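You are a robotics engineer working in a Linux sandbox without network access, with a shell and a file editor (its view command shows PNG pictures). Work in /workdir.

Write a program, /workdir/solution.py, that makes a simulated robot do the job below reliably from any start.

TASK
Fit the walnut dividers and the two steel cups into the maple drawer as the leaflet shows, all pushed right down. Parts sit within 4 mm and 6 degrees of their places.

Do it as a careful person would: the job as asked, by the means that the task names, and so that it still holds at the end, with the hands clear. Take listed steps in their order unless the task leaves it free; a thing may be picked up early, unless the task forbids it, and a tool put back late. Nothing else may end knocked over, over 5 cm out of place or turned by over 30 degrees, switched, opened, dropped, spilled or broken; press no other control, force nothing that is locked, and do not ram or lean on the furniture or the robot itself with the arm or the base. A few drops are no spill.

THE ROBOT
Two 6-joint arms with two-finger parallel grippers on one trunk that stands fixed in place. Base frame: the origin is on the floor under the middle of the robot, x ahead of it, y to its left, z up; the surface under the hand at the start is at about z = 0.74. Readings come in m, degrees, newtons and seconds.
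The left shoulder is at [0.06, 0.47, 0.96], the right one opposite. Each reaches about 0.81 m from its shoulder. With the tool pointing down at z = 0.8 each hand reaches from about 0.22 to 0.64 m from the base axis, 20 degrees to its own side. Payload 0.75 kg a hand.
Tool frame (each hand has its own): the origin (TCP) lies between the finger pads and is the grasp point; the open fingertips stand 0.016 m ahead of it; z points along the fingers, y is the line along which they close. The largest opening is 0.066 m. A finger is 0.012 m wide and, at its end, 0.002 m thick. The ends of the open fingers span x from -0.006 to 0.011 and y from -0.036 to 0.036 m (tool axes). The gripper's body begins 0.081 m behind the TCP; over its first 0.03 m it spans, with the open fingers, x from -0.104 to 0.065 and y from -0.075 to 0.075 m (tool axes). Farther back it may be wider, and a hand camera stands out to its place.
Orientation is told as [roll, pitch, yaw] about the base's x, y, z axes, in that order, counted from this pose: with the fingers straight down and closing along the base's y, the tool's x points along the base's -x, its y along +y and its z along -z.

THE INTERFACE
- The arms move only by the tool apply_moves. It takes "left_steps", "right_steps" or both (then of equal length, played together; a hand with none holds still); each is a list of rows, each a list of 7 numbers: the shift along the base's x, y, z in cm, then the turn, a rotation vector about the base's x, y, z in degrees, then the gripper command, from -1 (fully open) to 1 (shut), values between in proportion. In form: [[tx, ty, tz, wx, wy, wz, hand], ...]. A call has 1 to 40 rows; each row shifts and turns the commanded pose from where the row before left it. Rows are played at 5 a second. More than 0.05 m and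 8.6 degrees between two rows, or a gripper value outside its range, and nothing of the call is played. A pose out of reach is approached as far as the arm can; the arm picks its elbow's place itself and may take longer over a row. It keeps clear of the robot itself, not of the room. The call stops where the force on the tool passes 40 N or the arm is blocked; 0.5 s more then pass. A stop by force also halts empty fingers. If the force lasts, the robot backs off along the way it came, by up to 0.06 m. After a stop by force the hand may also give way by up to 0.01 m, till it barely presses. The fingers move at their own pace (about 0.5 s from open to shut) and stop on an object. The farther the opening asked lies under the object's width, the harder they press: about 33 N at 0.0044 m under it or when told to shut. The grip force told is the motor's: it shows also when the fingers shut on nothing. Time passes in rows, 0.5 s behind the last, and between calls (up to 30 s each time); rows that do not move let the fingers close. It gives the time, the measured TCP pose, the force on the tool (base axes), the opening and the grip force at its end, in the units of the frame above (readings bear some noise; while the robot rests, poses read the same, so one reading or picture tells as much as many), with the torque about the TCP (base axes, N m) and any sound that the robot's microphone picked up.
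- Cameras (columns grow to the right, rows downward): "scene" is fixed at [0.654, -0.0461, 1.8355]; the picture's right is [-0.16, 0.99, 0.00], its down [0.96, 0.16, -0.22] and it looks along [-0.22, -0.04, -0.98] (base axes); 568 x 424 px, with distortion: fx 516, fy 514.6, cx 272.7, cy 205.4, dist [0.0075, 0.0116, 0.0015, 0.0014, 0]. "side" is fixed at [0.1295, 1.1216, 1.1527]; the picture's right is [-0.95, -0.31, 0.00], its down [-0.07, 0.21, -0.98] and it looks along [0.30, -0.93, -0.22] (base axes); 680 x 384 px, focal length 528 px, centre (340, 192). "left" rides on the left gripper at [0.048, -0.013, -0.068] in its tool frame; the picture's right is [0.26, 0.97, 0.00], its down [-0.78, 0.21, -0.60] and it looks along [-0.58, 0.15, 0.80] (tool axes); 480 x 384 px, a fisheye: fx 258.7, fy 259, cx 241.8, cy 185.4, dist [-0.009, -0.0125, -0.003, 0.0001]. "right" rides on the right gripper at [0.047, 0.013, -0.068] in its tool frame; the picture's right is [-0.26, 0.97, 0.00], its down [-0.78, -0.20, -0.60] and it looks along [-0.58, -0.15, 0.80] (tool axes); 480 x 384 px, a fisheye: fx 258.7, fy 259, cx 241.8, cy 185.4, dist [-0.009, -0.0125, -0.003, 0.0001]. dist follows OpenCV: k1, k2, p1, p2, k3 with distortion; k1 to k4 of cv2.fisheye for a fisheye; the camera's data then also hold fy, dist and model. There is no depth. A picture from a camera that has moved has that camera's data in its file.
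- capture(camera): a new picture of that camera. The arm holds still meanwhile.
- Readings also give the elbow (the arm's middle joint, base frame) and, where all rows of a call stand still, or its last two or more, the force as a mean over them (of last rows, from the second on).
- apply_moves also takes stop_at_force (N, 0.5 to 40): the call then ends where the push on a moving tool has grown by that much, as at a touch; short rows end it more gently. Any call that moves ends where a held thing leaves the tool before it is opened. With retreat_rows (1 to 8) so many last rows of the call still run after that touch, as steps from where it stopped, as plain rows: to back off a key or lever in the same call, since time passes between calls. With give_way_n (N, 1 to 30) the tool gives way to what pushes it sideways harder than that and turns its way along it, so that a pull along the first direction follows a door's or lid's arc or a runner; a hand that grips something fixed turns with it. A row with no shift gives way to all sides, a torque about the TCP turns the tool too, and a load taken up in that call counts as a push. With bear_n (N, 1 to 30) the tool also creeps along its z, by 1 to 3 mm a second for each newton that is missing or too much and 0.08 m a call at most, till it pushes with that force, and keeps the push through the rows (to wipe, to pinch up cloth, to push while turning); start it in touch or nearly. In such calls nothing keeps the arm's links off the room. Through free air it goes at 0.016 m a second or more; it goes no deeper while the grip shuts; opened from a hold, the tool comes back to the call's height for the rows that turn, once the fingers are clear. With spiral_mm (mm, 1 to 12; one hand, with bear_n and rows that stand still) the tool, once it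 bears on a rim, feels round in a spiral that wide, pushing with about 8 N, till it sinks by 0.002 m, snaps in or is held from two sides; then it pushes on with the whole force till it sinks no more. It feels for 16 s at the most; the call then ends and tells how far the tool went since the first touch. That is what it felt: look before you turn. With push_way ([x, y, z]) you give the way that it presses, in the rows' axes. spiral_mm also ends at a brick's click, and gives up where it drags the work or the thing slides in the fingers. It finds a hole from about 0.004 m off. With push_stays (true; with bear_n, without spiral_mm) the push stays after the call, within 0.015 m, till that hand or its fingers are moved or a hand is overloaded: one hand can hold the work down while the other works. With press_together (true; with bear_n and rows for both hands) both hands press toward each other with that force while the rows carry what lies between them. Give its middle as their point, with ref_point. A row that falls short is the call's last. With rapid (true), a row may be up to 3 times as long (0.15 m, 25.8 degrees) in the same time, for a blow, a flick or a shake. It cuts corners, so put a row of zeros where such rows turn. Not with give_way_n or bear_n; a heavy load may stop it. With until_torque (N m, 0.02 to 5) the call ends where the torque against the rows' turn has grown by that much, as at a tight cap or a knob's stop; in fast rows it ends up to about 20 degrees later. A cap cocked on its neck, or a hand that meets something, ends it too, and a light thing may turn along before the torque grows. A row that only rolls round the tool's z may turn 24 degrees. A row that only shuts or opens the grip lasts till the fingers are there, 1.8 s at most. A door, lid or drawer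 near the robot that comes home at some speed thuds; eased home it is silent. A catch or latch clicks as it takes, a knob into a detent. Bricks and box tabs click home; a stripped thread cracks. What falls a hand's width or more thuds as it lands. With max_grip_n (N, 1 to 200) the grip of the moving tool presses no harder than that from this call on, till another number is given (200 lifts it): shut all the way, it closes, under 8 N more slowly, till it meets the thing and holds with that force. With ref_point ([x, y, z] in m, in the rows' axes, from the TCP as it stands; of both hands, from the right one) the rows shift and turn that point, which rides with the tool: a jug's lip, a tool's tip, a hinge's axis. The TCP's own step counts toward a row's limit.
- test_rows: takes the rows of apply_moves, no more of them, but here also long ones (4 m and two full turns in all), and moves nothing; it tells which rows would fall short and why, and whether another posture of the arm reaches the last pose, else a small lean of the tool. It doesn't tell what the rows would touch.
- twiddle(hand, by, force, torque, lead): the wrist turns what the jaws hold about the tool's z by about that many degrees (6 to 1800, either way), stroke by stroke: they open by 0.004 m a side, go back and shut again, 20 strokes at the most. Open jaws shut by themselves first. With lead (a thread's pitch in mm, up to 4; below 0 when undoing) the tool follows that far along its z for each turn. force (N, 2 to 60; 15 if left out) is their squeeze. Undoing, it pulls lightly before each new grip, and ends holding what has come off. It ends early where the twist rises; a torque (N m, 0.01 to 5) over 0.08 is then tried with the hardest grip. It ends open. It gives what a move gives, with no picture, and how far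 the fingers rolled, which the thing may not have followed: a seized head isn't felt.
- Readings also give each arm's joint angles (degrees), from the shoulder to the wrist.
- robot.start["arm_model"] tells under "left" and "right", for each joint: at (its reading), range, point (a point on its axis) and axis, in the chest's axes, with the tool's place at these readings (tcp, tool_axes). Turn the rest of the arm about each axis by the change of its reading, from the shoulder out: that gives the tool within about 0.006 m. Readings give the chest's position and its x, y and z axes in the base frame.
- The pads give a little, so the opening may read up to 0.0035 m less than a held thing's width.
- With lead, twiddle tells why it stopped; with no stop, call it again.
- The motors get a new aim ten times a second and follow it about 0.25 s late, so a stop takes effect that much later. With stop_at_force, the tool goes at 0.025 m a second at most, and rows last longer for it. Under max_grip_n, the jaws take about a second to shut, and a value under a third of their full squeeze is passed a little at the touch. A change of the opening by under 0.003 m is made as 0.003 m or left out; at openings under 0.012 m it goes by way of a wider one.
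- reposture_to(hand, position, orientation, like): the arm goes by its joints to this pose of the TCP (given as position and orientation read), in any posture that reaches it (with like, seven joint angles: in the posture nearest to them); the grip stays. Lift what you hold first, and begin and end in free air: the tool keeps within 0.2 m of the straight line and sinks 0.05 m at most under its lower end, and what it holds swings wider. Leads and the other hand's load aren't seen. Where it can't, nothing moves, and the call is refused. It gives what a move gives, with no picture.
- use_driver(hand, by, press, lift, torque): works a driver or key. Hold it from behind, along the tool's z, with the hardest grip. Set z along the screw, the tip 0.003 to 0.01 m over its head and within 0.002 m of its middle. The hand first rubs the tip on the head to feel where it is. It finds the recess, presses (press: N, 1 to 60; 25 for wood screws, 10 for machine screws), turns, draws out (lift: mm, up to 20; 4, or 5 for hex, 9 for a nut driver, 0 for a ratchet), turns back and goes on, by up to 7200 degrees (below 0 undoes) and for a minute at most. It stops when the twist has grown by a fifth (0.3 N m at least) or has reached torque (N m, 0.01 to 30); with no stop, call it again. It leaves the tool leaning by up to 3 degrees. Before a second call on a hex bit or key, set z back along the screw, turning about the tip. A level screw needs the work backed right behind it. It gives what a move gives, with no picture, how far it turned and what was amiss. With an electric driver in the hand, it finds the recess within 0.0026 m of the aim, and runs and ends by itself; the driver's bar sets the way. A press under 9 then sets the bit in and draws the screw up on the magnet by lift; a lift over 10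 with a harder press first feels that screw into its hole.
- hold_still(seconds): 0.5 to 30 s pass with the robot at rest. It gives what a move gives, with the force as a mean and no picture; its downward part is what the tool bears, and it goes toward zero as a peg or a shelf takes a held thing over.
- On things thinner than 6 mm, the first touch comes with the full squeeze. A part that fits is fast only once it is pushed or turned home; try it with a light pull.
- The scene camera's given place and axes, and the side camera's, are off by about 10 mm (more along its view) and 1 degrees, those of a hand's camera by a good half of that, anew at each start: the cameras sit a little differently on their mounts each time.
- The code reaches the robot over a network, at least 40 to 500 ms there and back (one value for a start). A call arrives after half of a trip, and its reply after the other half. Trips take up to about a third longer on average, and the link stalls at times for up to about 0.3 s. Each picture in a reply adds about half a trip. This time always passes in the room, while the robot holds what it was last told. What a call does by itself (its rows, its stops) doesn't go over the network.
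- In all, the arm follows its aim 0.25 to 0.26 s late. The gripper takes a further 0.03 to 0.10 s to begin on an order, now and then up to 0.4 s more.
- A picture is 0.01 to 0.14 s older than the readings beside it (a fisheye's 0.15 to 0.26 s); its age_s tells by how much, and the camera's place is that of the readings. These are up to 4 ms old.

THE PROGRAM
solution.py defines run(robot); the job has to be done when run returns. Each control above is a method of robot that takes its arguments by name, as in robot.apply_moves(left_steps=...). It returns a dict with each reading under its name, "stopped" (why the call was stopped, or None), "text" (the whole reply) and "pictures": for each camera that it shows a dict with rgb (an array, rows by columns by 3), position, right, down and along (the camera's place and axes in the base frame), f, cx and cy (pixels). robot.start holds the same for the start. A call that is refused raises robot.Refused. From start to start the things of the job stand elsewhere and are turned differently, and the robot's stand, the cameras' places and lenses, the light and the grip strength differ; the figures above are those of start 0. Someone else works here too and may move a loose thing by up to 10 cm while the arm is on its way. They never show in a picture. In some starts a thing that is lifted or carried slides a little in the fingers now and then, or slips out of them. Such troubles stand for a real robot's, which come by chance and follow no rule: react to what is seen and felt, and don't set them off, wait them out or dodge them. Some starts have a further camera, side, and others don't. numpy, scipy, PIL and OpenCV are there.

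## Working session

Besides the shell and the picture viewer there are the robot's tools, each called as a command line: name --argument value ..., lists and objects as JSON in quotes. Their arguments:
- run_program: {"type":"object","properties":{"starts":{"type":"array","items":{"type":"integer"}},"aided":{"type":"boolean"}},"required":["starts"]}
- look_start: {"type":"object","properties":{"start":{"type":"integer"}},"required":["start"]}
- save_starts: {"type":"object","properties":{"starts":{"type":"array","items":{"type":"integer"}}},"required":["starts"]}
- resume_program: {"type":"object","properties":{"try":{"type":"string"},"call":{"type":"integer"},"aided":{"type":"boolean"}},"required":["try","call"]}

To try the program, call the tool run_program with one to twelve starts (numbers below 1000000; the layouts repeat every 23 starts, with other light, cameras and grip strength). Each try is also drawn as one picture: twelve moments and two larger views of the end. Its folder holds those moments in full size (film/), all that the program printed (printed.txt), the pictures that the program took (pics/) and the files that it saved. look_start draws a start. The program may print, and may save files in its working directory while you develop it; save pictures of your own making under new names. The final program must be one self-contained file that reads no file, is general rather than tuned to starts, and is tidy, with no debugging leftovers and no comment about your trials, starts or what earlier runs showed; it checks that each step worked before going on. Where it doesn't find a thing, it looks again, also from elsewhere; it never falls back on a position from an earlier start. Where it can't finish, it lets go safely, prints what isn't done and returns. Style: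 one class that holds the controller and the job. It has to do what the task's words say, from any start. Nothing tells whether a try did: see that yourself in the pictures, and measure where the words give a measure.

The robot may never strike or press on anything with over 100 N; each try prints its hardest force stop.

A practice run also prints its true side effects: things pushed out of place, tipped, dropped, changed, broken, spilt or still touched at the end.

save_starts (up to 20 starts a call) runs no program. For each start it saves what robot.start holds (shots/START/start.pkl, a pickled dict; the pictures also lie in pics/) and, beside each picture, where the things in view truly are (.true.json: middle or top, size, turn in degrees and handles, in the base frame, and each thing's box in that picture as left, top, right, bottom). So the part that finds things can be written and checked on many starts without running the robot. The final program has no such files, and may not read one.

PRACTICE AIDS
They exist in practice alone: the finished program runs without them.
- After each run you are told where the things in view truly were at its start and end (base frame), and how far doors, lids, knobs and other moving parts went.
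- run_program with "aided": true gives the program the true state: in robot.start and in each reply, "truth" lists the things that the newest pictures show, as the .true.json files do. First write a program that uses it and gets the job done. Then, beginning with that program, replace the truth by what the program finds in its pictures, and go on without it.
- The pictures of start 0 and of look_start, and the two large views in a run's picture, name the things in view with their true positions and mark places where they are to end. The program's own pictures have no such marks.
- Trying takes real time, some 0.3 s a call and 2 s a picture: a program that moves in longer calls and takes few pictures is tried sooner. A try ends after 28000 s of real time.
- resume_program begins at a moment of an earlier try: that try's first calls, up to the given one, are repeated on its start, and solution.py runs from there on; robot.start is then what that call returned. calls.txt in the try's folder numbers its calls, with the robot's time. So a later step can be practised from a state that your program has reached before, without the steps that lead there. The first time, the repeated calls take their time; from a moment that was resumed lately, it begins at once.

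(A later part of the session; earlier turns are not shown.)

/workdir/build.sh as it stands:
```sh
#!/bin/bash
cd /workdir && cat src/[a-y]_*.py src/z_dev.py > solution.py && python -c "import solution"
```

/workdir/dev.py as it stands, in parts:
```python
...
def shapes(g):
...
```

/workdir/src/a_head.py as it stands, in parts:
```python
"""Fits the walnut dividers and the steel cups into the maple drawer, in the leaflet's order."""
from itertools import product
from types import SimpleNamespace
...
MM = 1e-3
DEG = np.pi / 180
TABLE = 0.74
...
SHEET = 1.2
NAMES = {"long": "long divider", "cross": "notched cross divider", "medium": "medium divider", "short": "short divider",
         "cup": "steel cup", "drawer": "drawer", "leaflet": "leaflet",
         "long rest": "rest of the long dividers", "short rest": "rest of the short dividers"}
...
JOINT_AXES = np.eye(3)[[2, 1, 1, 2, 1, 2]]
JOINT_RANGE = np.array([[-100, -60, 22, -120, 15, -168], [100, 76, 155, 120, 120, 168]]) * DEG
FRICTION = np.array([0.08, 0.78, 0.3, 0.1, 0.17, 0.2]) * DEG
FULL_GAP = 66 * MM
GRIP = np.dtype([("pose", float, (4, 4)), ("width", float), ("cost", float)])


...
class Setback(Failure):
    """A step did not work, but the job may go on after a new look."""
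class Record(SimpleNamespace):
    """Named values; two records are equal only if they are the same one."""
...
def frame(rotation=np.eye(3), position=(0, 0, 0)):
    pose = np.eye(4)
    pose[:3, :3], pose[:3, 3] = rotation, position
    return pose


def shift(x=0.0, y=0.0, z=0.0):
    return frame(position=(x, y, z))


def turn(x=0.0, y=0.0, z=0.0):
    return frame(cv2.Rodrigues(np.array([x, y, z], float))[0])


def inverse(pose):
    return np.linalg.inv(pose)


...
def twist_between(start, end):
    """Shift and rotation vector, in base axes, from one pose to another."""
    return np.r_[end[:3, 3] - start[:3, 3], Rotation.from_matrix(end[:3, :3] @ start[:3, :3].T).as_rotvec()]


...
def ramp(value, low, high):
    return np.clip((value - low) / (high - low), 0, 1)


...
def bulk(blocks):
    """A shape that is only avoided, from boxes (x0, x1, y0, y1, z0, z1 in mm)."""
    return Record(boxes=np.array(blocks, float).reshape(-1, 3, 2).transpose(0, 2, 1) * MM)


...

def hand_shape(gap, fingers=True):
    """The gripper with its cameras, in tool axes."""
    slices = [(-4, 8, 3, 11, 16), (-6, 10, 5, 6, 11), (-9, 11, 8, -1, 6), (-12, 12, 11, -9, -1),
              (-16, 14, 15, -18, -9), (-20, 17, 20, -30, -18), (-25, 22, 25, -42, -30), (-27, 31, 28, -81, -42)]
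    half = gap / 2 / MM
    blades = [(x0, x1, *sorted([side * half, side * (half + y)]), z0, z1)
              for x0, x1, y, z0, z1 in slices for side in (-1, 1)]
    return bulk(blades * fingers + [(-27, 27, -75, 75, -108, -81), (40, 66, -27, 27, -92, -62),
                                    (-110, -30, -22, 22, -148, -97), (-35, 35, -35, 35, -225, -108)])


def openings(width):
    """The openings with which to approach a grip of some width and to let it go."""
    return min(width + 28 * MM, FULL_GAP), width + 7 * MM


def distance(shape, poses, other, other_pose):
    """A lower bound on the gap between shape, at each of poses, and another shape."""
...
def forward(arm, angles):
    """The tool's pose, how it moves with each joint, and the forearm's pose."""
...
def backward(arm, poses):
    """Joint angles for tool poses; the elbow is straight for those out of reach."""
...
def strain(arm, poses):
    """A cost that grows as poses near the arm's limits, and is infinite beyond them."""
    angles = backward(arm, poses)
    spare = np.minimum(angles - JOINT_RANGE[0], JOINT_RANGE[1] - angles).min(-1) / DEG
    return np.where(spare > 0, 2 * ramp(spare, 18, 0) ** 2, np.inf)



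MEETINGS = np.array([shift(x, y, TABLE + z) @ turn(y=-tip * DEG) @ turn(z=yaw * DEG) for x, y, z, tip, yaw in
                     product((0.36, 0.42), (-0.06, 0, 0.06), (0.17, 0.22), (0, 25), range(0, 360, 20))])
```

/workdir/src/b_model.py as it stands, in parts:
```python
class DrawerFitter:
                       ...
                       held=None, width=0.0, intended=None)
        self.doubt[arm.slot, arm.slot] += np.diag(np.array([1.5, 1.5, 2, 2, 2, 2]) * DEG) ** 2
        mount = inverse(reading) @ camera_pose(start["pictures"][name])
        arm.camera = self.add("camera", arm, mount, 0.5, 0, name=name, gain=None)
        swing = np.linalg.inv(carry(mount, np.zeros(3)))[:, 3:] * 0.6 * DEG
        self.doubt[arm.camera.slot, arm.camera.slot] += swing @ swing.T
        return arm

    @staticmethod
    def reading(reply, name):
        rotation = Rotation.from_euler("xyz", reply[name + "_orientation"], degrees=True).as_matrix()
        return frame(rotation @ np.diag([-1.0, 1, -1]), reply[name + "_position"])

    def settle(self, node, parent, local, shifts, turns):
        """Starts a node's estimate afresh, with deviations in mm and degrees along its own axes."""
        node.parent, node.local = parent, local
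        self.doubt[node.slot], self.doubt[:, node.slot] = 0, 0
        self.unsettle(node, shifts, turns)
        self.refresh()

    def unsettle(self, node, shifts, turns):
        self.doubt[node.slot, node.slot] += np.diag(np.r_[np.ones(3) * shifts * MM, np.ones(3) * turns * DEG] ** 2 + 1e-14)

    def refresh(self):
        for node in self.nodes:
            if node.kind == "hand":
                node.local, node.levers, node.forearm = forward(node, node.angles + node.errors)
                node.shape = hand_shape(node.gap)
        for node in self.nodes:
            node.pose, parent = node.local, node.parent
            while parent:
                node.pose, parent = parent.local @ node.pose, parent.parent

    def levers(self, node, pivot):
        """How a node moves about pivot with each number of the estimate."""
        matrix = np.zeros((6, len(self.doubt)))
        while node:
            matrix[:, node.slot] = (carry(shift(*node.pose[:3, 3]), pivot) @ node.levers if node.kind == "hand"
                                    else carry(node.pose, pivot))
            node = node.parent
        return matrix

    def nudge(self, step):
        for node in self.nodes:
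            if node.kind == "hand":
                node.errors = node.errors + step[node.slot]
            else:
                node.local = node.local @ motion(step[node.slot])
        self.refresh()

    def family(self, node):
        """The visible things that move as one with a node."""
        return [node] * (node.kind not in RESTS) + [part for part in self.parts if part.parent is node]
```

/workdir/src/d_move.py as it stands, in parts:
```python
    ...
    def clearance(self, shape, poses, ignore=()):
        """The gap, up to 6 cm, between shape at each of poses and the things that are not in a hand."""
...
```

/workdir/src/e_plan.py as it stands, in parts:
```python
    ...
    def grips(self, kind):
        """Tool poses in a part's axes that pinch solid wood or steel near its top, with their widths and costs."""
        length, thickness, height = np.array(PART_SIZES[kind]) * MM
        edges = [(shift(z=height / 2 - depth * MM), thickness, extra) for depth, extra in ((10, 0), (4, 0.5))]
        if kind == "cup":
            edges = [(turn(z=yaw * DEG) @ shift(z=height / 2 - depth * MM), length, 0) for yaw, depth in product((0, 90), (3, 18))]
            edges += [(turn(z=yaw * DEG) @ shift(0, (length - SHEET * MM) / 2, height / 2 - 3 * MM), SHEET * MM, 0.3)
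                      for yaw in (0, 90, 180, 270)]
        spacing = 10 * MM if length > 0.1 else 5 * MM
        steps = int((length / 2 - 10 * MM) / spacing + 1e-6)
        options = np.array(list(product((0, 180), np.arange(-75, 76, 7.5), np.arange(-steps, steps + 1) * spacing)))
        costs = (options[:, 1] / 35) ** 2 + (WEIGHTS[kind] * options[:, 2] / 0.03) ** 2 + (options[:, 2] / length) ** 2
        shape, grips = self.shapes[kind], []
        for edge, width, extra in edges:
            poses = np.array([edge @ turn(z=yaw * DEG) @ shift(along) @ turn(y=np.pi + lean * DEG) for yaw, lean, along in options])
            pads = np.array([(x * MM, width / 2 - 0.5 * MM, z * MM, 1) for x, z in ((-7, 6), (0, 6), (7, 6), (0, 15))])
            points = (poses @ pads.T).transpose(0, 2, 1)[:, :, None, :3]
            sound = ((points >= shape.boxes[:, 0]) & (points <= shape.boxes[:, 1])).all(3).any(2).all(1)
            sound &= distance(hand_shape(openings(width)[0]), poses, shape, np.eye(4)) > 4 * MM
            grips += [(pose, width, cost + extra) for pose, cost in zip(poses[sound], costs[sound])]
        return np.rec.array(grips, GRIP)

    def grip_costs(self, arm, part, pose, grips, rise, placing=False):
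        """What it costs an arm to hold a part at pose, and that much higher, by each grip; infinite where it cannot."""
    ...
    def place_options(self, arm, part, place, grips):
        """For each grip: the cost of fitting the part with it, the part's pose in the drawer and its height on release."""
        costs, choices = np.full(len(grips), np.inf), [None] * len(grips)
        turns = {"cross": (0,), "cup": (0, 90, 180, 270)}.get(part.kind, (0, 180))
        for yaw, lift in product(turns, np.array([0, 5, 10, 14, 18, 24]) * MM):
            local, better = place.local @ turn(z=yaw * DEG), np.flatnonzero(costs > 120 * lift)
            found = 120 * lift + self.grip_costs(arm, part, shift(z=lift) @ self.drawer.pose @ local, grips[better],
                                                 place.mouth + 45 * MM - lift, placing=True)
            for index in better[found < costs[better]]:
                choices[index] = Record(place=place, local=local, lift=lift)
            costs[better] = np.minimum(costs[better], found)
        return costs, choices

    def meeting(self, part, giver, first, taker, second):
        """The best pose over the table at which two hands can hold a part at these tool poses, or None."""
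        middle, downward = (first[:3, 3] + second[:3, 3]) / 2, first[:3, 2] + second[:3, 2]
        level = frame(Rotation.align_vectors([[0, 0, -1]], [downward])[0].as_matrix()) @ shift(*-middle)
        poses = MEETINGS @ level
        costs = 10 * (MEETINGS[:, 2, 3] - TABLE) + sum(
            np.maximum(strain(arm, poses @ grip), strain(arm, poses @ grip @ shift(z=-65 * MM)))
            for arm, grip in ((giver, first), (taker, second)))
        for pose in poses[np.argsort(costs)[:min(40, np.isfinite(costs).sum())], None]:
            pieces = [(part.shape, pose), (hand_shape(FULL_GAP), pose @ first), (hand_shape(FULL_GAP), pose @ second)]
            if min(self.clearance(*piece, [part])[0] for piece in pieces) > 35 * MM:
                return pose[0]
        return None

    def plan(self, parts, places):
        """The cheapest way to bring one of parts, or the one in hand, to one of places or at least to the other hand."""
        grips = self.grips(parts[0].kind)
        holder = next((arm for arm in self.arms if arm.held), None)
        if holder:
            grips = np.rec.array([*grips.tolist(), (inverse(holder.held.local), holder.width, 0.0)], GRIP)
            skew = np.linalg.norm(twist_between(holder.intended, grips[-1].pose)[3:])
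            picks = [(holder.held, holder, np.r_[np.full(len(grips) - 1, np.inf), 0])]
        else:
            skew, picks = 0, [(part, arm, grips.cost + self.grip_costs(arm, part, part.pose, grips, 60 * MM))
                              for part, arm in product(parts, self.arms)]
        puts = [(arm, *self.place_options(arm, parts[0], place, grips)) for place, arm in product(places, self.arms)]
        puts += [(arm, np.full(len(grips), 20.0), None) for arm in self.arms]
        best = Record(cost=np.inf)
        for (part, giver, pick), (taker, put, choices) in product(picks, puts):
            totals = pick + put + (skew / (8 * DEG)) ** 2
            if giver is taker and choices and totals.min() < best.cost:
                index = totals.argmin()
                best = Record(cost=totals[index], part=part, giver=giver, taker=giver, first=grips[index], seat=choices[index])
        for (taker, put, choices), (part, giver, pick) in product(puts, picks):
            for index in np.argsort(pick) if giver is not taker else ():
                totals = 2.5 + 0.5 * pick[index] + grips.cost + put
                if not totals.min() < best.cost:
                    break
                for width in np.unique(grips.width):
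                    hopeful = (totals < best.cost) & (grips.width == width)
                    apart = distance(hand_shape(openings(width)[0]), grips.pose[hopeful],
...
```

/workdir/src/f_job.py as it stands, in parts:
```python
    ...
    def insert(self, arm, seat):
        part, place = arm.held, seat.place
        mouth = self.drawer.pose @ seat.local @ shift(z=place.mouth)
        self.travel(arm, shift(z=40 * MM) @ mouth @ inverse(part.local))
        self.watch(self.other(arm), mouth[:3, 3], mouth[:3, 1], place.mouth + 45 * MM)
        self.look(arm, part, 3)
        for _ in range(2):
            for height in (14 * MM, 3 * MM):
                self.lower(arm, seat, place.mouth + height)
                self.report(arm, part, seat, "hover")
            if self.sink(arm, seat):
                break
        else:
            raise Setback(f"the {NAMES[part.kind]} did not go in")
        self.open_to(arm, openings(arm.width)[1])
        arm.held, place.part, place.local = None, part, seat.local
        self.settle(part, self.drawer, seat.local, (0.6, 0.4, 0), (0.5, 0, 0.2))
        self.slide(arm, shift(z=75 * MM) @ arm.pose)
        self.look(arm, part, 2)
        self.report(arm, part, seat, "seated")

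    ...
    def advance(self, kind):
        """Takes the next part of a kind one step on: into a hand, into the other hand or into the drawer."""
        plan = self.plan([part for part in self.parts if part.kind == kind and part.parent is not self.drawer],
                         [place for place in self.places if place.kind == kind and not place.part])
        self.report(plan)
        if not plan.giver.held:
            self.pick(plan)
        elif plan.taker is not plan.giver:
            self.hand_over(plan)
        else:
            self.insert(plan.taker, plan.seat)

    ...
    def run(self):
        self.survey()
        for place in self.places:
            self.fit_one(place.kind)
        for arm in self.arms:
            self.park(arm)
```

```bash
cd /workdir && python - <<'E'
p='/workdir/src/e_plan.py'; s=open(p).read()
s=s.replace('''            edges += [(turn(z=yaw * DEG) @ shift(0, (length - SHEET * MM) / 2, height / 2 - 3 * MM), SHEET * MM, 0.3)
                      for yaw in (0, 90, 180, 270)]''','''            edges += [(turn(z=yaw * DEG) @ shift(0, (length - SHEET * MM) / 2, height / 2 - depth * MM), SHEET * MM, extra)
                      for yaw, (depth, extra) in product((0, 90, 180, 270), ((3, 0.3), (-1, 1.5)))]''')
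s=s.replace('''for x, z in ((-7, 6), (0, 6), (7, 6), (0, 15))])
            points = (poses @ pads.T).transpose(0, 2, 1)[:, :, None, :3]
''','''for x, z in ((0, 5), (0, 15), (-7, 6), (7, 6))])
            points = (poses @ pads.T).transpose(0, 2, 1)[:, :, None, :3]
            points[:, 2:, :, 2] = np.minimum(points[:, 2:, :, 2], height / 2 - MM)
''')
s=s.replace("            sound &= distance(hand_shape(openings(width)[0]), poses, shape, np.eye(4)) > 4 * MM\n",
"            sound &= distance(hand_shape(openings(width)[0]), poses, shape, np.eye(4)) > MM\n            sound &= distance(hand_shape(width, fingers=False), poses, shape, np.eye(4)) > 6 * MM\n")
s=s.replace("place.mouth + 45 * MM - lift","place.mouth + HOVER - lift")
a=s.index("    def meeting")
s=s[:a]+'''    def meeting(self, part, giver, first, taker, second):
        """The best pose over the table at which two hands can meet and part with these grips, or None."""
        back = np.array([shift(z=-way * MM) for way in (25, 45, 70)])
        for own, other in ((first, second), (second, first)):
            if distance(hand_shape(openings(own.width)[0]), own.pose @ back, hand_shape(other.width), other.pose).min() < 5 * MM:
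                return None
        first, second = first.pose, second.pose
        middle, downward = (first[:3, 3] + second[:3, 3]) / 2, first[:3, 2] + second[:3, 2]
        poses = MEETINGS @ frame(Rotation.align_vectors([[0, 0, -1]], [downward])[0].as_matrix()) @ shift(*-middle)
        costs = 10 * (MEETINGS[:, 2, 3] - TABLE) + sum(np.maximum(strain(arm, poses @ grip), strain(arm, poses @ grip @ back[-1]))
                                                       for arm, grip in ((giver, first), (taker, second)))
        for pose in poses[np.argsort(costs)[:min(40, np.isfinite(costs).sum())], None]:
            own, other = ([(hand_shape(FULL_GAP), pose @ grip),
                           (self.shapes["forearm"], forward(arm, backward(arm, pose[0] @ grip))[2][None])]
                          for arm, grip in ((giver, first), (taker, second)))
            gaps = [self.clearance(*piece, [part])[0] for piece in (own[0], other[0], (part.shape, pose))]
            gaps += [distance(*piece, shape, poses[0])[0] for piece, (shape, poses) in list(product(own, other))[1:]]
            if min(gaps) > 35 * MM:
                return pose[0]
        return None

    def route(self, part, grips, picks, puts):
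        """The cheapest way for a part to one place, or at least to the other hand, given each arm's costs of the grips."""
        best = Record(cost=100.0, part=part, giver=None)
        for arm, pick, (put, seats) in zip(self.arms, picks, puts):
            index = np.argmin(pick + put)
            if pick[index] + put[index] < best.cost:
                best = Record(cost=pick[index] + put[index], part=part, giver=arm, taker=arm, first=grips[index], seat=seats[index])
        for limit, (giver, pick), (taker, (put, seats)) in product((np.inf, 20), zip(self.arms, picks), zip(self.arms, puts)):
            for index in np.argsort(pick) if giver is not taker else ():
                totals = 2.5 + 0.5 * pick[index] + grips.cost + np.minimum(put, limit)
                if not totals.min() < best.cost:
                    break
                for width in np.unique(grips.width):
                    hopeful = (totals < best.cost) & (grips.width == width)
                    apart = distance(hand_shape(openings(width)[0]), grips.pose[hopeful],
                                     hand_shape(openings(grips.width[index])[1]), grips.pose[index])
                    totals[hopeful] += np.where(apart > 4 * MM, ramp(apart, 12 * MM, 4 * MM), np.inf)
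                for second in np.argsort(totals)[:min(5, (totals < best.cost).sum())]:
                    meeting = self.meeting(part, giver, grips[index], taker, grips[second])
                    if meeting is not None:
                        best = Record(cost=totals[second], part=part, giver=giver, taker=taker, first=grips[index],
                                      second=grips[second], meeting=meeting, seat=seats[second])
                        break
        return best

    def plan(self, kind):
        """The route of the next part of a kind, such that the other one keeps a good route too."""
        parts = [part for part in self.parts if part.kind == kind and part.parent is not self.drawer]
        places = [place for place in self.places if place.kind == kind and not place.part]
        holder = next((arm for arm in self.arms if arm.held), None)
        grips = self.grips(kind)
        if holder:
            skew = np.linalg.norm(twist_between(holder.intended, inverse(holder.held.local))[3:])
            grips = np.rec.array([(inverse(holder.held.local), holder.width, np.inf), *grips.tolist()], GRIP)
        puts = [[self.place_options(arm, parts[0], place, grips) for arm in self.arms] for place in places]
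        routes = []
        for part in parts:
            if holder and part is holder.held:
                picks = np.full((2, len(grips)), np.inf)
                picks[self.arms.index(holder), 0] = (skew / (8 * DEG)) ** 2
            else:
                picks = [grips.cost + self.grip_costs(arm, part, part.pose, grips, 60 * MM) for arm in self.arms]
            routes.append([self.route(part, grips, picks, each) for each in puts])
        shares = min(([row[index] for row, index in zip(routes, order)] for order in permutations(range(len(places)))),
                     key=lambda chosen: sum(route.cost for route in chosen))
        best = min((route for route in shares if not holder or route.part is holder.held), key=lambda route: route.cost)
        if not best.giver:
            raise Setback(f"no hand can bring the {NAMES[kind]} to its place")
        return best
'''
s=s.replace("for pose in poses[np.argsort(costs)[:min(40, np.isfinite(costs).sum())], None]:","for pose in poses[np.argsort(costs)[:min(40, np.isfinite(costs).sum())], None]:").replace("[distance(*piece, shape, poses[0])[0] for piece, (shape, poses) in","[distance(*piece, shape, at[0])[0] for piece, (shape, at) in")
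open(p,'w').write(s)
p='/workdir/src/f_job.py'; s=open(p).read()
s=s.replace('''        plan = self.plan([part for part in self.parts if part.kind == kind and part.parent is not self.drawer],
                         [place for place in self.places if place.kind == kind and not place.part])''','''        plan = self.plan(kind)''')
s=s.replace("shift(z=40 * MM) @ mouth","shift(z=HOVER) @ mouth").replace("place.mouth + 45 * MM)","place.mouth + HOVER)")
open(p,'w').write(s)
p='/workdir/src/a_head.py'; s=open(p).read()
s=s.replace("from itertools import product","from itertools import permutations, product").replace("FULL_GAP = 66 * MM\n","FULL_GAP = 66 * MM\nHOVER = 32 * MM\n").replace("[[-100, -60, 22,","[[-100, -60, 16,")
open(p,'w').write(s)
E
./build.sh && (timeout 550 python t_mock.py 0 2 3 11 17 1 4 5 6 7 8 > tmp/a.txt 2>&1 & timeout 550 python t_mock.py 18 19 21 22 10 9 12 13 14 15 16 20 > tmp/b.txt 2>&1; wait; cat tmp/a.txt tmp/b.txt | sed 's/([0-9]*,[0-9]*)//g')
```

```text
0 sim 724 pics 214 cpu 313 |lo:r r0.0/0|lo:r r0.1/0|cr:r r0.0/0|cr:r r1.6/0|me:l >r2.9/0 r0.7/0|me:l >r2.9/0 r0.0/0|sh:l l2.1/0|sh:l >r4.6/0 r1.0/0|cuw:l l1.0/5|cu:l >r3.7/5 r0.7/5
2 sim 676 pics 214 cpu 135 |lo:r r0.0/0|lo:r r0.7/0|cr:r r0.1/0|cr:r r2.1/0|me:l >r3.4/0 r0.5/0|me:l >r5.6/0 r1.5/0|sh:l l2.0/0|sh:l >r4.6/0 r1.0/0|cuw:l l1.0/5|cuw:l >r6.1/0 r0.3/0
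18 sim 640 pics 202 cpu 175 |lo:r r0.0/0|lo:r r0.0/0|cr:r r0.0/0|cr:r r1.3/0|me:l l1.8/0|me:l >r2.9/0 r0.0/0|sh:l l0.4/0|sh:l l3.5/10|cuw:l l0.7/5|cuw:l l2.4/5
19 sim 733 pics 214 cpu 191 |lo:r r0.0/0|lo:r r0.2/0|cr:r r0.0/0|cr:r r0.9/0|me:l >r2.9/0 r0.0/0|me:l >r3.4/0 r0.4/0|sh:l l1.7/0|sh:l >r4.6/0 r1.0/0|cuw:l l1.0/5|cu:l >r3.7/5 r0.7/5
```

```bash
cd /workdir && python - <<'E'
p='/workdir/src/e_plan.py'; s=open(p).read()
a=s.index("    def meeting"); b=s.index("    def plan(")
s=s[:a]+'''    @staticmethod
    def pairs(grips, totals, limit):
        """The pairs of grips with which two hands can meet and part, by rising total cost up to limit."""
        order = np.flatnonzero(totals < limit)
        order, body = order[np.argsort(totals.flat[order])], hand_shape(0, fingers=False, sweep=70)
        for batch in np.split(order, range(2000, len(order), 2000)):
            first, second = np.unravel_index(batch, totals.shape)
            relative = inverse(grips.pose[first]) @ grips.pose[second]
            gaps = distance(body, relative, body, np.eye(4))
            for widths in product(np.unique(grips.width), repeat=2):
                chosen = (gaps > 7 * MM) & (grips.width[first] == widths[0]) & (grips.width[second] == widths[1])
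                gaps[chosen] = distance(hand_shape(openings(widths[1])[0], sweep=70), relative[chosen],
                                        hand_shape(openings(widths[0])[1], sweep=70), np.eye(4))
            yield from zip(first[gaps > 7 * MM], second[gaps > 7 * MM])

    def meeting(self, part, giver, first, taker, second):
        """The best pose over the table at which two hands can hold a part at these tool poses, or None."""
        middle, downward = (first[:3, 3] + second[:3, 3]) / 2, first[:3, 2] + second[:3, 2]
        poses = MEETINGS @ frame(Rotation.align_vectors([[0, 0, -1]], [downward])[0].as_matrix()) @ shift(*-middle)
        hands = (giver, first), (taker, second)
        costs = 10 * (MEETINGS[:, 2, 3] - TABLE) + sum(
            np.maximum(strain(arm, poses @ grip), strain(arm, poses @ grip @ shift(z=-70 * MM))) for arm, grip in hands)
        for pose in poses[np.argsort(costs)[:min(30, np.isfinite(costs).sum())], None]:
            own, other = ([(hand_shape(FULL_GAP), pose @ grip),
                           (self.shapes["forearm"], forward(arm, backward(arm, pose[0] @ grip))[2][None])] for arm, grip in hands)
            if (all(distance(*piece, shape, at[0]) > 35 * MM for piece, (shape, at) in list(product(own, other))[1:])
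                    and all(self.clearance(*piece, [part]) > 35 * MM for piece in (own[0], other[0], (part.shape, pose)))):
                return pose[0]
        return None

    def route(self, part, grips, picks, puts):
        """The cheapest way for a part to one place, or at least to the other hand, given each arm's costs of the grips."""
        best = Record(cost=100.0, part=part, giver=None)
        for arm, pick, (put, seats) in zip(self.arms, picks, puts):
            index = np.argmin(pick + put)
            if pick[index] + put[index] < best.cost:
                best = Record(cost=pick[index] + put[index], part=part, giver=arm, taker=arm, first=grips[index], seat=seats[index])
        for limit, (giver, pick), (taker, (put, seats)) in product((np.inf, 20), zip(self.arms, picks), zip(self.arms, puts)):
            if giver is not taker:
                totals = 2.5 + 0.5 * pick[:, None] + grips.cost + np.minimum(put, limit)
                for first, second in islice(self.pairs(grips, totals, best.cost), 20):
                    meeting = self.meeting(part, giver, grips.pose[first], taker, grips.pose[second])
                    if meeting is not None:
                        best = Record(cost=totals[first, second], part=part, giver=giver, taker=taker, first=grips[first],
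                                      second=grips[second], meeting=meeting, seat=seats[second])
                        break
        return best

'''+s[b:]
open(p,'w').write(s)
p='/workdir/src/a_head.py'; s=open(p).read()
s=s.replace("from itertools import permutations, product","from itertools import islice, permutations, product")
s=s.replace('''def hand_shape(gap, fingers=True):
    """The gripper with its cameras, in tool axes."""''','''def hand_shape(gap, fingers=True, sweep=0):
    """The gripper with its cameras in tool axes, and the room that it takes to draw back by sweep mm."""''')
s=s.replace('''    return bulk(blades * fingers + [(-27, 27, -75, 75, -108, -81), (40, 66, -27, 27, -92, -62),
                                    (-110, -30, -22, 22, -148, -97), (-35, 35, -35, 35, -225, -108)])''','''    body = [(-27, 27, -75, 75, -108, -81), (40, 66, -27, 27, -92, -62), (-110, -30, -22, 22, -148, -97), (-35, 35, -35, 35, -225, -108)]
    return bulk(np.subtract(blades * fingers + body, (0, 0, 0, 0, sweep, 0)))''')
open(p,'w').write(s)
E
./build.sh && timeout 500 python -c "
import cProfile, pstats, sys, runpy
sys.argv=['t_mock.py','0']
cProfile.run('runpy.run_path(\"t_mock.py\", run_name=\"__main__\")','tmp/prof')
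pstats.Stats('tmp/prof').sort_stats('cumtime').print_stats('solution', 14)" | sed 's/([0-9]*,[0-9]*)//g' | cut -c1-200 | grep -v '^$'
```

```text
0 sim 721 pics 214 cpu 62 |lo:r r0.0/0|lo:r r0.1/0|cr:r r0.0/0|cr:r r1.6/0|me:l >r2.9/0 r0.0/0|me:l >r3.8/0 r0.5/0|sh:l l2.1/0|sh:l >r6.0/10 r2.2/10|cuw:l l1.0/5|cu:l >r3.5/5 r0.7/5
Wed Dec 30 20:48:03 2026    tmp/prof
         17305970 function calls (17157223 primitive calls) in 62.713 seconds
   Ordered by: cumulative time
   List reduced from 2454 to 105 due to restriction <'solution'>
   List reduced from 105 to 14 due to restriction <14>
   ncalls  tottime  percall  cumtime  percall filename:lineno(function)
        1    0.000    0.000   61.844   61.844 /workdir/solution.py:1201(run)
       10    0.000    0.000   61.590    6.159 /workdir/solution.py:1187(fit_one)
       24    0.006    0.000   61.590    2.566 /workdir/solution.py:1155(advance)
       24    0.024    0.001   55.850    2.327 /workdir/solution.py:932(plan)
    50973   22.496    0.000   49.248    0.001 /workdir/solution.py:210(distance)
       57    1.069    0.019   28.723    0.504 /workdir/solution.py:914(route)
      252    0.864    0.003   26.544    0.105 /workdir/solution.py:884(pairs)
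     2170    0.360    0.000   25.505    0.012 /workdir/solution.py:751(clearance)
      978    0.135    0.000   25.137    0.026 /workdir/solution.py:861(grip_costs)
       70    0.063    0.001   24.779    0.354 /workdir/solution.py:871(place_options)
    51/45    0.116    0.002    4.989    0.111 /workdir/solution.py:782(travel)
      226    0.002    0.000    3.754    0.017 /workdir/solution.py:778(room)
       10    0.001    0.000    2.890    0.289 /workdir/solution.py:1131(insert)
    14874    0.586    0.000    2.502    0.000 /workdir/solution.py:227(forward)
```

run_program --starts '[0,2,6,11,17,22]'

```text
start 0: the program ran to its end; ended at 435 s after 201 calls; force stops 0; side effects: insert mid1 is still touched; picture: runs/010_start0/film.png
truly, at the start (base frame, m): maple drawer middle [0.466, -0.067, 0.79], turned -89.0 degrees; long divider middle [0.533, -0.327, 0.771], turned -2.0 degrees; notched cross divider middle [0.53, -0.433, 0.771], turned -2.0 degrees; medium divider middle [0.511, 0.224, 0.771], turned 1.0 degrees; short divider middle [0.386, 0.222, 0.771], turned 1.0 degrees; square steel cup middle [0.615, 0.2, 0.776], turned 164.0 degrees; long divider middle [0.532, -0.38, 0.771], turned -2.0 degrees; notched cross divider middle [0.528, -0.486, 0.771], turned -2.0 degrees; medium divider middle [0.51, 0.279, 0.771], turned 1.0 degrees; short divider middle [0.385, 0.277, 0.771], turned 1.0 degrees; square steel cup middle [0.643, 0.295, 0.776], turned -162.0 degrees; short divider rest middle [0.455, 0.25, 0.749], turned -89.0 degrees
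truly, at the end (base frame, m): maple drawer middle [0.466, -0.067, 0.79], turned -89.0 degrees; long divider middle [0.418, -0.085, 0.774], turned -89.0 degrees; notched cross divider middle [0.465, 0.007, 0.774], turned 2.0 degrees; medium divider middle [0.511, 0.225, 0.771], turned 1.0 degrees; short divider middle [0.386, 0.222, 0.771], turned 1.0 degrees; square steel cup middle [0.615, 0.2, 0.776], turned 164.0 degrees; long divider middle [0.486, -0.084, 0.774], turned 91.0 degrees; notched cross divider middle [0.468, -0.175, 0.774], turned 1.0 degrees; medium divider middle [0.503, 0.28, 0.819], turned 1.0 degrees; short divider middle [0.385, 0.277, 0.771], turned 1.0 degrees; square steel cup middle [0.643, 0.295, 0.776], turned -162.0 degrees; short divider rest middle [0.455, 0.251, 0.749], turned -89.0 degrees; drawer leaflet middle [0.759, -0.073, 0.873], turned -93.0 degrees
the medium divider did not come along; looking again
Failure('the medium divider was dropped')
placed 4 sim 434 real 436 cpu 45 pics 108

start 2: the program ran to its end; ended at 488 s after 229 calls; force stops 0; side effects: insert mid1 is still touched; picture: runs/010_start2/film.png
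truly, at the start (base frame, m): maple drawer middle [0.486, -0.037, 0.79], turned -87.0 degrees; long divider middle [0.487, -0.286, 0.771], turned 2.0 degrees; notched cross divider middle [0.491, -0.392, 0.771], turned 2.0 degrees; medium divider middle [0.475, 0.23, 0.771], turned -3.0 degrees; short divider middle [0.35, 0.235, 0.771], turned -3.0 degrees; square steel cup middle [0.729, 0.168, 0.776], turned 60.0 degrees; long divider middle [0.489, -0.339, 0.771], turned 2.0 degrees; notched cross divider middle [0.493, -0.445, 0.771], turned 2.0 degrees; medium divider middle [0.477, 0.284, 0.771], turned -3.0 degrees; short divider middle [0.352, 0.29, 0.771], turned -3.0 degrees; square steel cup middle [0.675, 0.262, 0.776], turned 161.0 degrees; short divider rest middle [0.421, 0.259, 0.749], turned -93.0 degrees; long divider rest middle [0.49, -0.366, 0.749], turned -88.0 degrees
truly, at the end (base frame, m): maple drawer middle [0.486, -0.037, 0.79], turned -87.0 degrees; long divider middle [0.439, -0.057, 0.774], turned -87.0 degrees; notched cross divider middle [0.482, 0.038, 0.774], turned 3.0 degrees; medium divider middle [0.475, 0.23, 0.771], turned -2.0 degrees; short divider middle [0.35, 0.235, 0.771], turned -2.0 degrees; square steel cup middle [0.729, 0.168, 0.776], turned 60.0 degrees; long divider middle [0.506, -0.052, 0.774], turned -87.0 degrees; notched cross divider middle [0.493, -0.144, 0.774], turned 3.0 degrees; medium divider middle [0.412, -0.02, 0.895], turned -119.0 degrees; short divider middle [0.352, 0.29, 0.771], turned -2.0 degrees; square steel cup middle [0.675, 0.262, 0.776], turned 161.0 degrees; short divider rest middle [0.421, 0.26, 0.749], turned -92.0 degrees; drawer leaflet middle [0.775, -0.112, 0.873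], turned -89.0 degrees; long divider rest middle [0.49, -0.366, 0.749], turned -88.0 degrees
the medium divider is not where it should be; looking again
the medium divider is not where it should be; looking again
the medium divider is not where it should be; looking again
the medium divider is not where it should be; looking again
Failure('the rest of the short dividers was not found')
placed 4 sim 487 real 499 cpu 63 pics 118

start 6: the program ran to its end; ended at 979 s after 563 calls; force stops 0; side effects: insert short0 is still touched; picture: runs/010_start6/film.png
truly, at the start (base frame, m): maple drawer middle [0.423, 0.043, 0.79], turned 93.0 degrees; long divider middle [0.436, -0.206, 0.771], turned 5.0 degrees; notched cross divider middle [0.446, -0.311, 0.771], turned 5.0 degrees; medium divider middle [0.429, 0.296, 0.771], turned -34.0 degrees; short divider middle [0.324, 0.365, 0.771], turned -34.0 degrees; square steel cup middle [0.562, 0.292, 0.776], turned -90.0 degrees; long divider middle [0.441, -0.259, 0.771], turned 5.0 degrees; notched cross divider middle [0.451, -0.364, 0.771], turned 5.0 degrees; medium divider middle [0.459, 0.342, 0.771], turned -34.0 degrees; short divider middle [0.355, 0.411, 0.771], turned -34.0 degrees; square steel cup middle [0.622, 0.379, 0.776], turned 161.0 degrees; long divider rest middle [0.444, -0.285, 0.749], turned -85.0 degrees; short divider rest middle [0.398, 0.349, 0.749], turned -124.0 degrees; drawer leaflet middle [0.706, 0.083, 0.873], turned -89.0 degrees
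truly, at the end (base frame, m): maple drawer middle [0.422, 0.044, 0.79], turned 94.0 degrees; long divider middle [0.47, 0.064, 0.774], turned 94.0 degrees; notched cross divider middle [0.416, 0.153, 0.774], turned -176.0 degrees; medium divider middle [0.351, 0.087, 0.774], turned -176.0 degrees; short divider middle [0.507, 0.036, 0.903], turned -176.0 degrees; square steel cup middle [0.562, 0.292, 0.776], turned -90.0 degrees; long divider middle [0.402, 0.061, 0.774], turned -86.0 degrees; notched cross divider middle [0.427, -0.03, 0.774], turned -177.0 degrees; medium divider middle [0.355, 0.027, 0.774], turned 4.0 degrees; short divider middle [0.434, 0.092, 0.774], turned -177.0 degrees; square steel cup middle [0.622, 0.379, 0.776], turned 161.0 degrees; drawer leaflet middle [0.706, 0.083, 0.873], turned -89.0 degrees; long divider rest middle [0.443, -0.287, 0.749], turned -84.0 degrees; short divider rest middle [0.398, 0.349, 0.749], turned -124.0 degrees; glue gun plug middle [0.92, 0.09, 0.93], turned 90.0 degrees
the long divider did not go in; looking again
the short divider is not where it should be; looking again
the short divider is not where it should be; looking again
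the short divider is not where it should be; looking again
the short divider is not where it should be; looking again
the short divider is not where it should be; looking again
the short divider is not where it should be; looking again
the short divider is not where it should be; looking again
the short divider did not go in; looking again
Failure('a short divider could not be fitted')
placed 7 sim 978 real 1143 cpu 127 pics 316

start 11: the program ran to its end; ended at 747 s after 398 calls; force stops 0; side effects: insert mid1 is still touched; picture: runs/010_start11/film.png
truly, at the start (base frame, m): maple drawer middle [0.469, 0.048, 0.79], turned 98.0 degrees; long divider middle [0.463, -0.224, 0.771], turned -5.0 degrees; notched cross divider middle [0.455, -0.33, 0.771], turned -5.0 degrees; medium divider middle [0.496, 0.287, 0.771], turned -4.0 degrees; short divider middle [0.372, 0.295, 0.771], turned -4.0 degrees; square steel cup middle [0.647, 0.3, 0.776], turned 7.0 degrees; long divider middle [0.459, -0.277, 0.771], turned -5.0 degrees; notched cross divider middle [0.45, -0.383, 0.771], turned -5.0 degrees; medium divider middle [0.5, 0.342, 0.771], turned -4.0 degrees; short divider middle [0.375, 0.349, 0.771], turned -4.0 degrees; square steel cup middle [0.609, 0.421, 0.776], turned -174.0 degrees; long divider rest middle [0.457, -0.304, 0.749], turned -95.0 degrees; short divider rest middle [0.443, 0.318, 0.749], turned -94.0 degrees; drawer leaflet middle [0.746, 0.008, 0.873], turned -91.0 degrees
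truly, at the end (base frame, m): maple drawer middle [0.469, 0.049, 0.79], turned 97.0 degrees; long divider middle [0.448, 0.064, 0.774], turned 97.0 degrees; notched cross divider middle [0.455, 0.157, 0.774], turned -173.0 degrees; medium divider middle [0.496, 0.285, 0.771], turned -4.0 degrees; short divider middle [0.371, 0.294, 0.771], turned -4.0 degrees; square steel cup middle [0.647, 0.3, 0.776], turned 7.0 degrees; long divider middle [0.515, 0.073, 0.774], turned 98.0 degrees; notched cross divider middle [0.479, -0.024, 0.774], turned -173.0 degrees; medium divider middle [0.403, 0.027, 0.893], turned 7.0 degrees; short divider middle [0.375, 0.349, 0.771], turned -4.0 degrees; square steel cup middle [0.609, 0.421, 0.776], turned -174.0 degrees; short divider rest middle [0.443, 0.316, 0.749], turned -94.0 degrees; drawer leaflet middle [0.746, 0.008, 0.873], turned -91.0 degrees; long divider rest middle [0.456, -0.306, 0.749], turned -94.0 degrees
the medium divider is not where it should be; looking again
the medium divider is not where it should be; looking again
the medium divider is not where it should be; looking again
the medium divider is not where it should be; looking again
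the medium divider is not where it should be; looking again
Failure('a medium divider could not be fitted')
placed 4 sim 746 real 844 cpu 89 pics 215

start 17: the program ran to its end; ended at 320 s after 150 calls; force stops 0; side effects: insert rail1 is still touched; picture: runs/010_start17/film.png
truly, at the start (base frame, m): maple drawer middle [0.442, -0.094, 0.79], turned -86.0 degrees; long divider middle [0.458, -0.368, 0.771], turned 1.0 degrees; notched cross divider middle [0.46, -0.474, 0.771], turned 1.0 degrees; medium divider middle [0.421, 0.183, 0.771], turned -6.0 degrees; short divider middle [0.296, 0.196, 0.771], turned -6.0 degrees; square steel cup middle [0.565, 0.172, 0.776], turned -152.0 degrees; long divider middle [0.459, -0.421, 0.771], turned 1.0 degrees; notched cross divider middle [0.461, -0.527, 0.771], turned 1.0 degrees; medium divider middle [0.426, 0.238, 0.771], turned -6.0 degrees; short divider middle [0.302, 0.25, 0.771], turned -6.0 degrees; square steel cup middle [0.648, 0.19, 0.776], turned -176.0 degrees; short divider rest middle [0.369, 0.216, 0.749], turned -96.0 degrees; long divider rest middle [0.46, -0.448, 0.749], turned -89.0 degrees; drawer leaflet middle [0.713, -0.103, 0.873], turned -91.0 degrees
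truly, at the end (base frame, m): maple drawer middle [0.442, -0.095, 0.79], turned -86.0 degrees; long divider middle [0.394, -0.116, 0.774], turned -86.0 degrees; notched cross divider middle [0.46, -0.474, 0.771], turned 1.0 degrees; medium divider middle [0.421, 0.183, 0.771], turned -6.0 degrees; short divider middle [0.296, 0.196, 0.771], turned -6.0 degrees; square steel cup middle [0.565, 0.172, 0.776], turned -152.0 degrees; long divider middle [0.462, -0.111, 0.891], turned 94.0 degrees; notched cross divider middle [0.461, -0.527, 0.771], turned 1.0 degrees; medium divider middle [0.426, 0.238, 0.771], turned -6.0 degrees; short divider middle [0.302, 0.25, 0.771], turned -6.0 degrees; square steel cup middle [0.648, 0.19, 0.776], turned -176.0 degrees; drawer leaflet middle [0.713, -0.103, 0.873], turned -91.0 degrees; long divider rest middle [0.46, -0.448, 0.749], turned -89.0 degrees; short divider rest middle [0.369, 0.216, 0.749], turned -96.0 degrees
the long divider is not where it should be; looking again
the long divider is not where it should be; looking again
the long divider is not where it should be; looking again
the long divider is not where it should be; looking again
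the long divider is not where it should be; looking again
Failure('a long divider could not be fitted')
placed 1 sim 319 real 334 cpu 36 pics 77

start 22: the program ran to its end; ended at 309 s after 166 calls; force stops 0; side effects: insert cross1 is still touched; picture: runs/010_start22/film.png
truly, at the start (base frame, m): maple drawer middle [0.517, -0.044, 0.79], turned 1.0 degrees; long divider middle [0.552, -0.269, 0.771], turned 4.0 degrees; notched cross divider middle [0.56, -0.375, 0.771], turned 4.0 degrees; medium divider middle [0.5, 0.205, 0.771], turned -27.0 degrees; short divider middle [0.389, 0.262, 0.771], turned -27.0 degrees; square steel cup middle [0.731, 0.278, 0.776], turned -82.0 degrees; long divider middle [0.556, -0.322, 0.771], turned 4.0 degrees; notched cross divider middle [0.564, -0.428, 0.771], turned 4.0 degrees; medium divider middle [0.525, 0.254, 0.771], turned -27.0 degrees; short divider middle [0.414, 0.311, 0.771], turned -27.0 degrees; square steel cup middle [0.644, 0.337, 0.776], turned 125.0 degrees; short divider rest middle [0.464, 0.255, 0.749], turned -117.0 degrees; long divider rest middle [0.558, -0.349, 0.749], turned -86.0 degrees
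truly, at the end (base frame, m): maple drawer middle [0.517, -0.044, 0.79], turned 1.0 degrees; long divider middle [0.532, -0.024, 0.774], turned 1.0 degrees; notched cross divider middle [0.56, -0.374, 0.771], turned 4.0 degrees; medium divider middle [0.5, 0.205, 0.771], turned -27.0 degrees; short divider middle [0.389, 0.262, 0.771], turned -27.0 degrees; square steel cup middle [0.731, 0.278, 0.776], turned -82.0 degrees; long divider middle [0.535, -0.092, 0.774], turned 1.0 degrees; notched cross divider middle [0.443, -0.045, 0.891], turned 91.0 degrees; medium divider middle [0.525, 0.254, 0.771], turned -27.0 degrees; short divider middle [0.414, 0.311, 0.771], turned -27.0 degrees; square steel cup middle [0.644, 0.337, 0.776], turned 125.0 degrees; short divider rest middle [0.464, 0.255, 0.749], turned -117.0 degrees; long divider rest middle [0.558, -0.348, 0.749], turned -86.0 degrees; drawer leaflet middle [0.814, -0.02, 0.873], turned -90.0 degrees
the notched cross divider is not where it should be; looking again
Failure('the notched cross divider was dropped')
placed 2 sim 309 real 354 cpu 39 pics 92
```

```bash
cd /workdir; for s in 0 2 17 22; do echo "=== $s"; grep -n -m1 -B14 -A8 SETBACK runs/010_start$s/log.txt | cut -c1-170; done
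```

```text
=== 0
239-    fit#191 left drawer+long 499/561 [ 0.1 -0.  -0.   0.  -0.   0. ]
240-    fit#192 right drawer+long 406/495 [ 0.1  0.  -0.7  0.   0.1  0. ]
241-    fit#193 left cross 78/90 [ 0. -0.  0. -0.  0.  0.]
242-    fit#194 right cross 22/36 [-0.  0.  0. -0. -0.  0.]
243-[187 395s] seated  cross [-0.  -0.  -0.5] [-0.   0.1 -0.7] F [ 1.1  0.8 -1.4] inhand 
244-[187 395s] PLAN medium pick cost 4.4 left at=-35,0 w=7 lean=45 cam=+1 right at=10,-0 w=7 lean=-23 cam=+1 lift 0 [30.  68.6]
245-    fit#195 left medium 186/209 [-0.5 -2.  -1.  -0.9 -0.  -0.2]
246-    fit#196 left medium 34/36 [ 0.   0.  -0.  -0.1  0.  -0.1]
247-    fit#197 left medium 157/191 [ 0.  -0.8  0.7 -0.1 -0.  -0. ]
248-    fit#198 left medium 46/54 [0. 0. 0. 0. 0. 0.]
249-    fit#199 left medium 183/203 [-0.3  0.  -0.1 -0.   0.  -0.1]
250-    fit#200 left medium 44/45 [ 0.  0. -0. -0.  0.  0.]
251-    fit#201 left medium 0/32 REFUSED
252-    fit#202 left medium 0/32 REFUSED
253:[198 420s] SETBACK Setback('the medium divider did not come along')
254-    fit#203 left medium 0/32 REFUSED
255-    fit#204 left medium 0/32 REFUSED
256-Traceback (most recent call last):
257-  File "solution.py", line 1195, in fit_one
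258-    self.advance(kind)
259-    ~~~~~~~~~~~~^^^^^^
260-  File "solution.py", line 1160, in advance
261-    self.pick(plan)
=== 2
228-    fit#183 left cross 89/93 [-0.2  0.  -0.6 -0.   0.2  0. ]
229-    fit#184 right cross none REFUSED
230-    fit#185 right cross none REFUSED
231-[177 322s] down    cross [ 0.6 -0.9 -0.4] [ 0.6 -1.9 -0.5] F [1.4 1.6 0.7] inhand [ 0.7 -0.4  3.2  0.9  1.4 -0.1]
232-    fit#186 left drawer+long 690/778 [-0.1  0.1  0.   0.  -0.  -0. ]
233-    fit#187 right drawer+long 621/770 [ 0.3 -1.2 -0.1 -0.   0.  -0.2]
234-    fit#188 left cross 111/114 [ 0.1 -0.  -0.  -0.  -0.   0. ]
235-    fit#189 right cross 14/31 REFUSED
236-    fit#190 right cross 15/31 REFUSED
237-[181 326s] seated  cross [ 0.4 -0.2 -0.8] [ 0.4 -0.  -0.7] F [-0.3  0.6 -1.8] inhand 
238-[181 326s] PLAN medium pick cost 4.5 left at=-35,0 w=7 lean=37 cam=+1 right at=0,0 w=7 lean=-30 cam=+1 lift 0 [30.  68.6]
239-    fit#191 left medium 72/107 [ -7.   -5.8 -13.6  -0.1   1.4  -0.2]
240-    fit#192 left medium 17/42 REFUSED
241-    fit#193 left medium 17/42 REFUSED
242:[186 351s] SETBACK Setback('the medium divider is not where it should be')
243-    fit#194 scene drawer+long 437/547 [-0.3  0.5 -0.1 -0.  -0.1 -0.1]
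244-    fit#195 scene medium 80/114 [-0.3  0.6  0.1  0.2 -0.  -0.1]
245-    fit#196 scene cup 33/54 [-0.9  0.3 -0.1  0.   0.   0.1]
246-    fit#197 scene cup 29/57 [ 0.2  0.1 -0.1 -0.   0.   0. ]
247-[188 359s] PLAN medium pick cost 4.7 left at=-35,0 w=7 lean=37 cam=+1 right at=0,0 w=7 lean=-30 cam=+1 lift 0 [30.  68.6]
248-    fit#198 left medium 170/216 [ 5.1  1.5 12.7 -1.  -1.2  0.2]
249-    fit#199 left medium 25/47 REFUSED
250-    fit#200 left medium 40/46 [ 0.4  0.  -0.1 -0.3  0.  -0.2]
=== 17
70-    fit#53 right long 107/142 [ 0.  0.  0.  0.  0. -0.]
71-    fit#54 right long 179/208 [ 0.  -0.4 -0.1 -0.2 -0.3 -0.1]
72-[69 148s] PLAN long held cost 0.0 right at=-1,0 w=12 lean=7 cam=-1 lift 0 [ 0.  18.8]
73-    fit#55 left drawer+long 565/633 [-0.1  0.5 -0.1  0.   0.   0. ]
74-    fit#56 right drawer+long 287/331 [-1.4  1.1 -0.2 -0.   0.3  0.2]
75-    fit#57 left long 45/104 REFUSED
76-    fit#58 left long 45/104 REFUSED
77-    fit#59 right long 130/231 [-0.   0.5 -0.3 -0.5 -0.1  0. ]
78-    fit#60 left drawer+long 552/610 [-0.1 -0.   0.1 -0.  -0.   0. ]
79-    fit#61 right drawer+long 267/301 [ 0.2 -0.1 -0.1 -0.   0.  -0. ]
80-    fit#62 left long 69/149 REFUSED
81-    fit#63 left long 69/150 REFUSED
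82-    fit#64 right long 124/228 REFUSED
83-    fit#65 right long 123/229 REFUSED
84:[75 157s] SETBACK Setback('the long divider is not where it should be')
85-    fit#66 right long 134/225 [ 0.   0.1  0.   0.2 -0.   0. ]
86-    fit#67 scene drawer+long 328/341 [-0.1  0.2  0.1 -0.  -0.   0.1]
87-    fit#68 scene cross 147/160 [ 0.7 -0.5 -0.4  0.1  0.   0.3]
88-    fit#69 scene medium 90/109 [-0.  -0.   0.   0.1 -0.   0. ]
89-    fit#70 scene cup 34/53 [-0.2 -0.1  0.   0.  -0.  -0.4]
90-    fit#71 scene cup 34/56 [-0.7  0.  -0.   0.  -0.  -2.3]
91-[80 171s] PLAN long held cost 0.0 right at=-2,0 w=12 lean=8 cam=-1 lift 0 [ 0.  18.8]
92-    fit#72 left drawer+long 584/643 [ 0.   0.2 -0.   0.1 -0.1 -0.1]
=== 22
216-[156 288s] hover   cross [-0.6 -0.9 68.6] [-0.6 -0.8 69.2] F [0.3 0.5 0.2] inhand [-0.3 -0.3 -0.5  0.5  0.4  0.3]
217-    fit#175 left drawer+long 286/334 [-0.2 -0.4  0.1 -0.1 -0.  -0.1]
218-    fit#176 right drawer+long 371/519 [-0.1 -0.2  0.1 -0.   0.   0. ]
219-    fit#177 left cross 115/170 [ 0.2 -0.1 -0.5 -0.9 -0.1  0. ]
220-    fit#178 right cross 2/44 REFUSED
221-    fit#179 right cross 20/45 REFUSED
222-[159 290s] down    cross [-1.9 -1.2 59.8] [-2.  -0.7 55.9] F [-1.9 -0.3  3. ] inhand [-0.  -0.4 -0.1  0.6  1.3  0.2]
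223-    fit#180 left drawer+long 297/345 [-0.1  0.3  0.1 -0.  -0.  -0. ]
224-    fit#181 right drawer+long 249/465 REFUSED
225-    fit#182 right drawer+long 255/468 REFUSED
226-    fit#183 left cross 53/114 REFUSED
227-    fit#184 left cross 63/115 REFUSED
228-    fit#185 right cross 3/45 REFUSED
229-    fit#186 right cross 22/45 REFUSED
230:[162 293s] SETBACK Setback('the notched cross divider is not where it should be')
231-    fit#187 right cross 2/46 REFUSED
232-    fit#188 right cross 21/47 REFUSED
233-Traceback (most recent call last):
234-  File "solution.py", line 1195, in fit_one
235-    self.advance(kind)
236-    ~~~~~~~~~~~~^^^^^^
237-  File "solution.py", line 1164, in advance
238-    self.insert(plan.taker, plan.seat)
```

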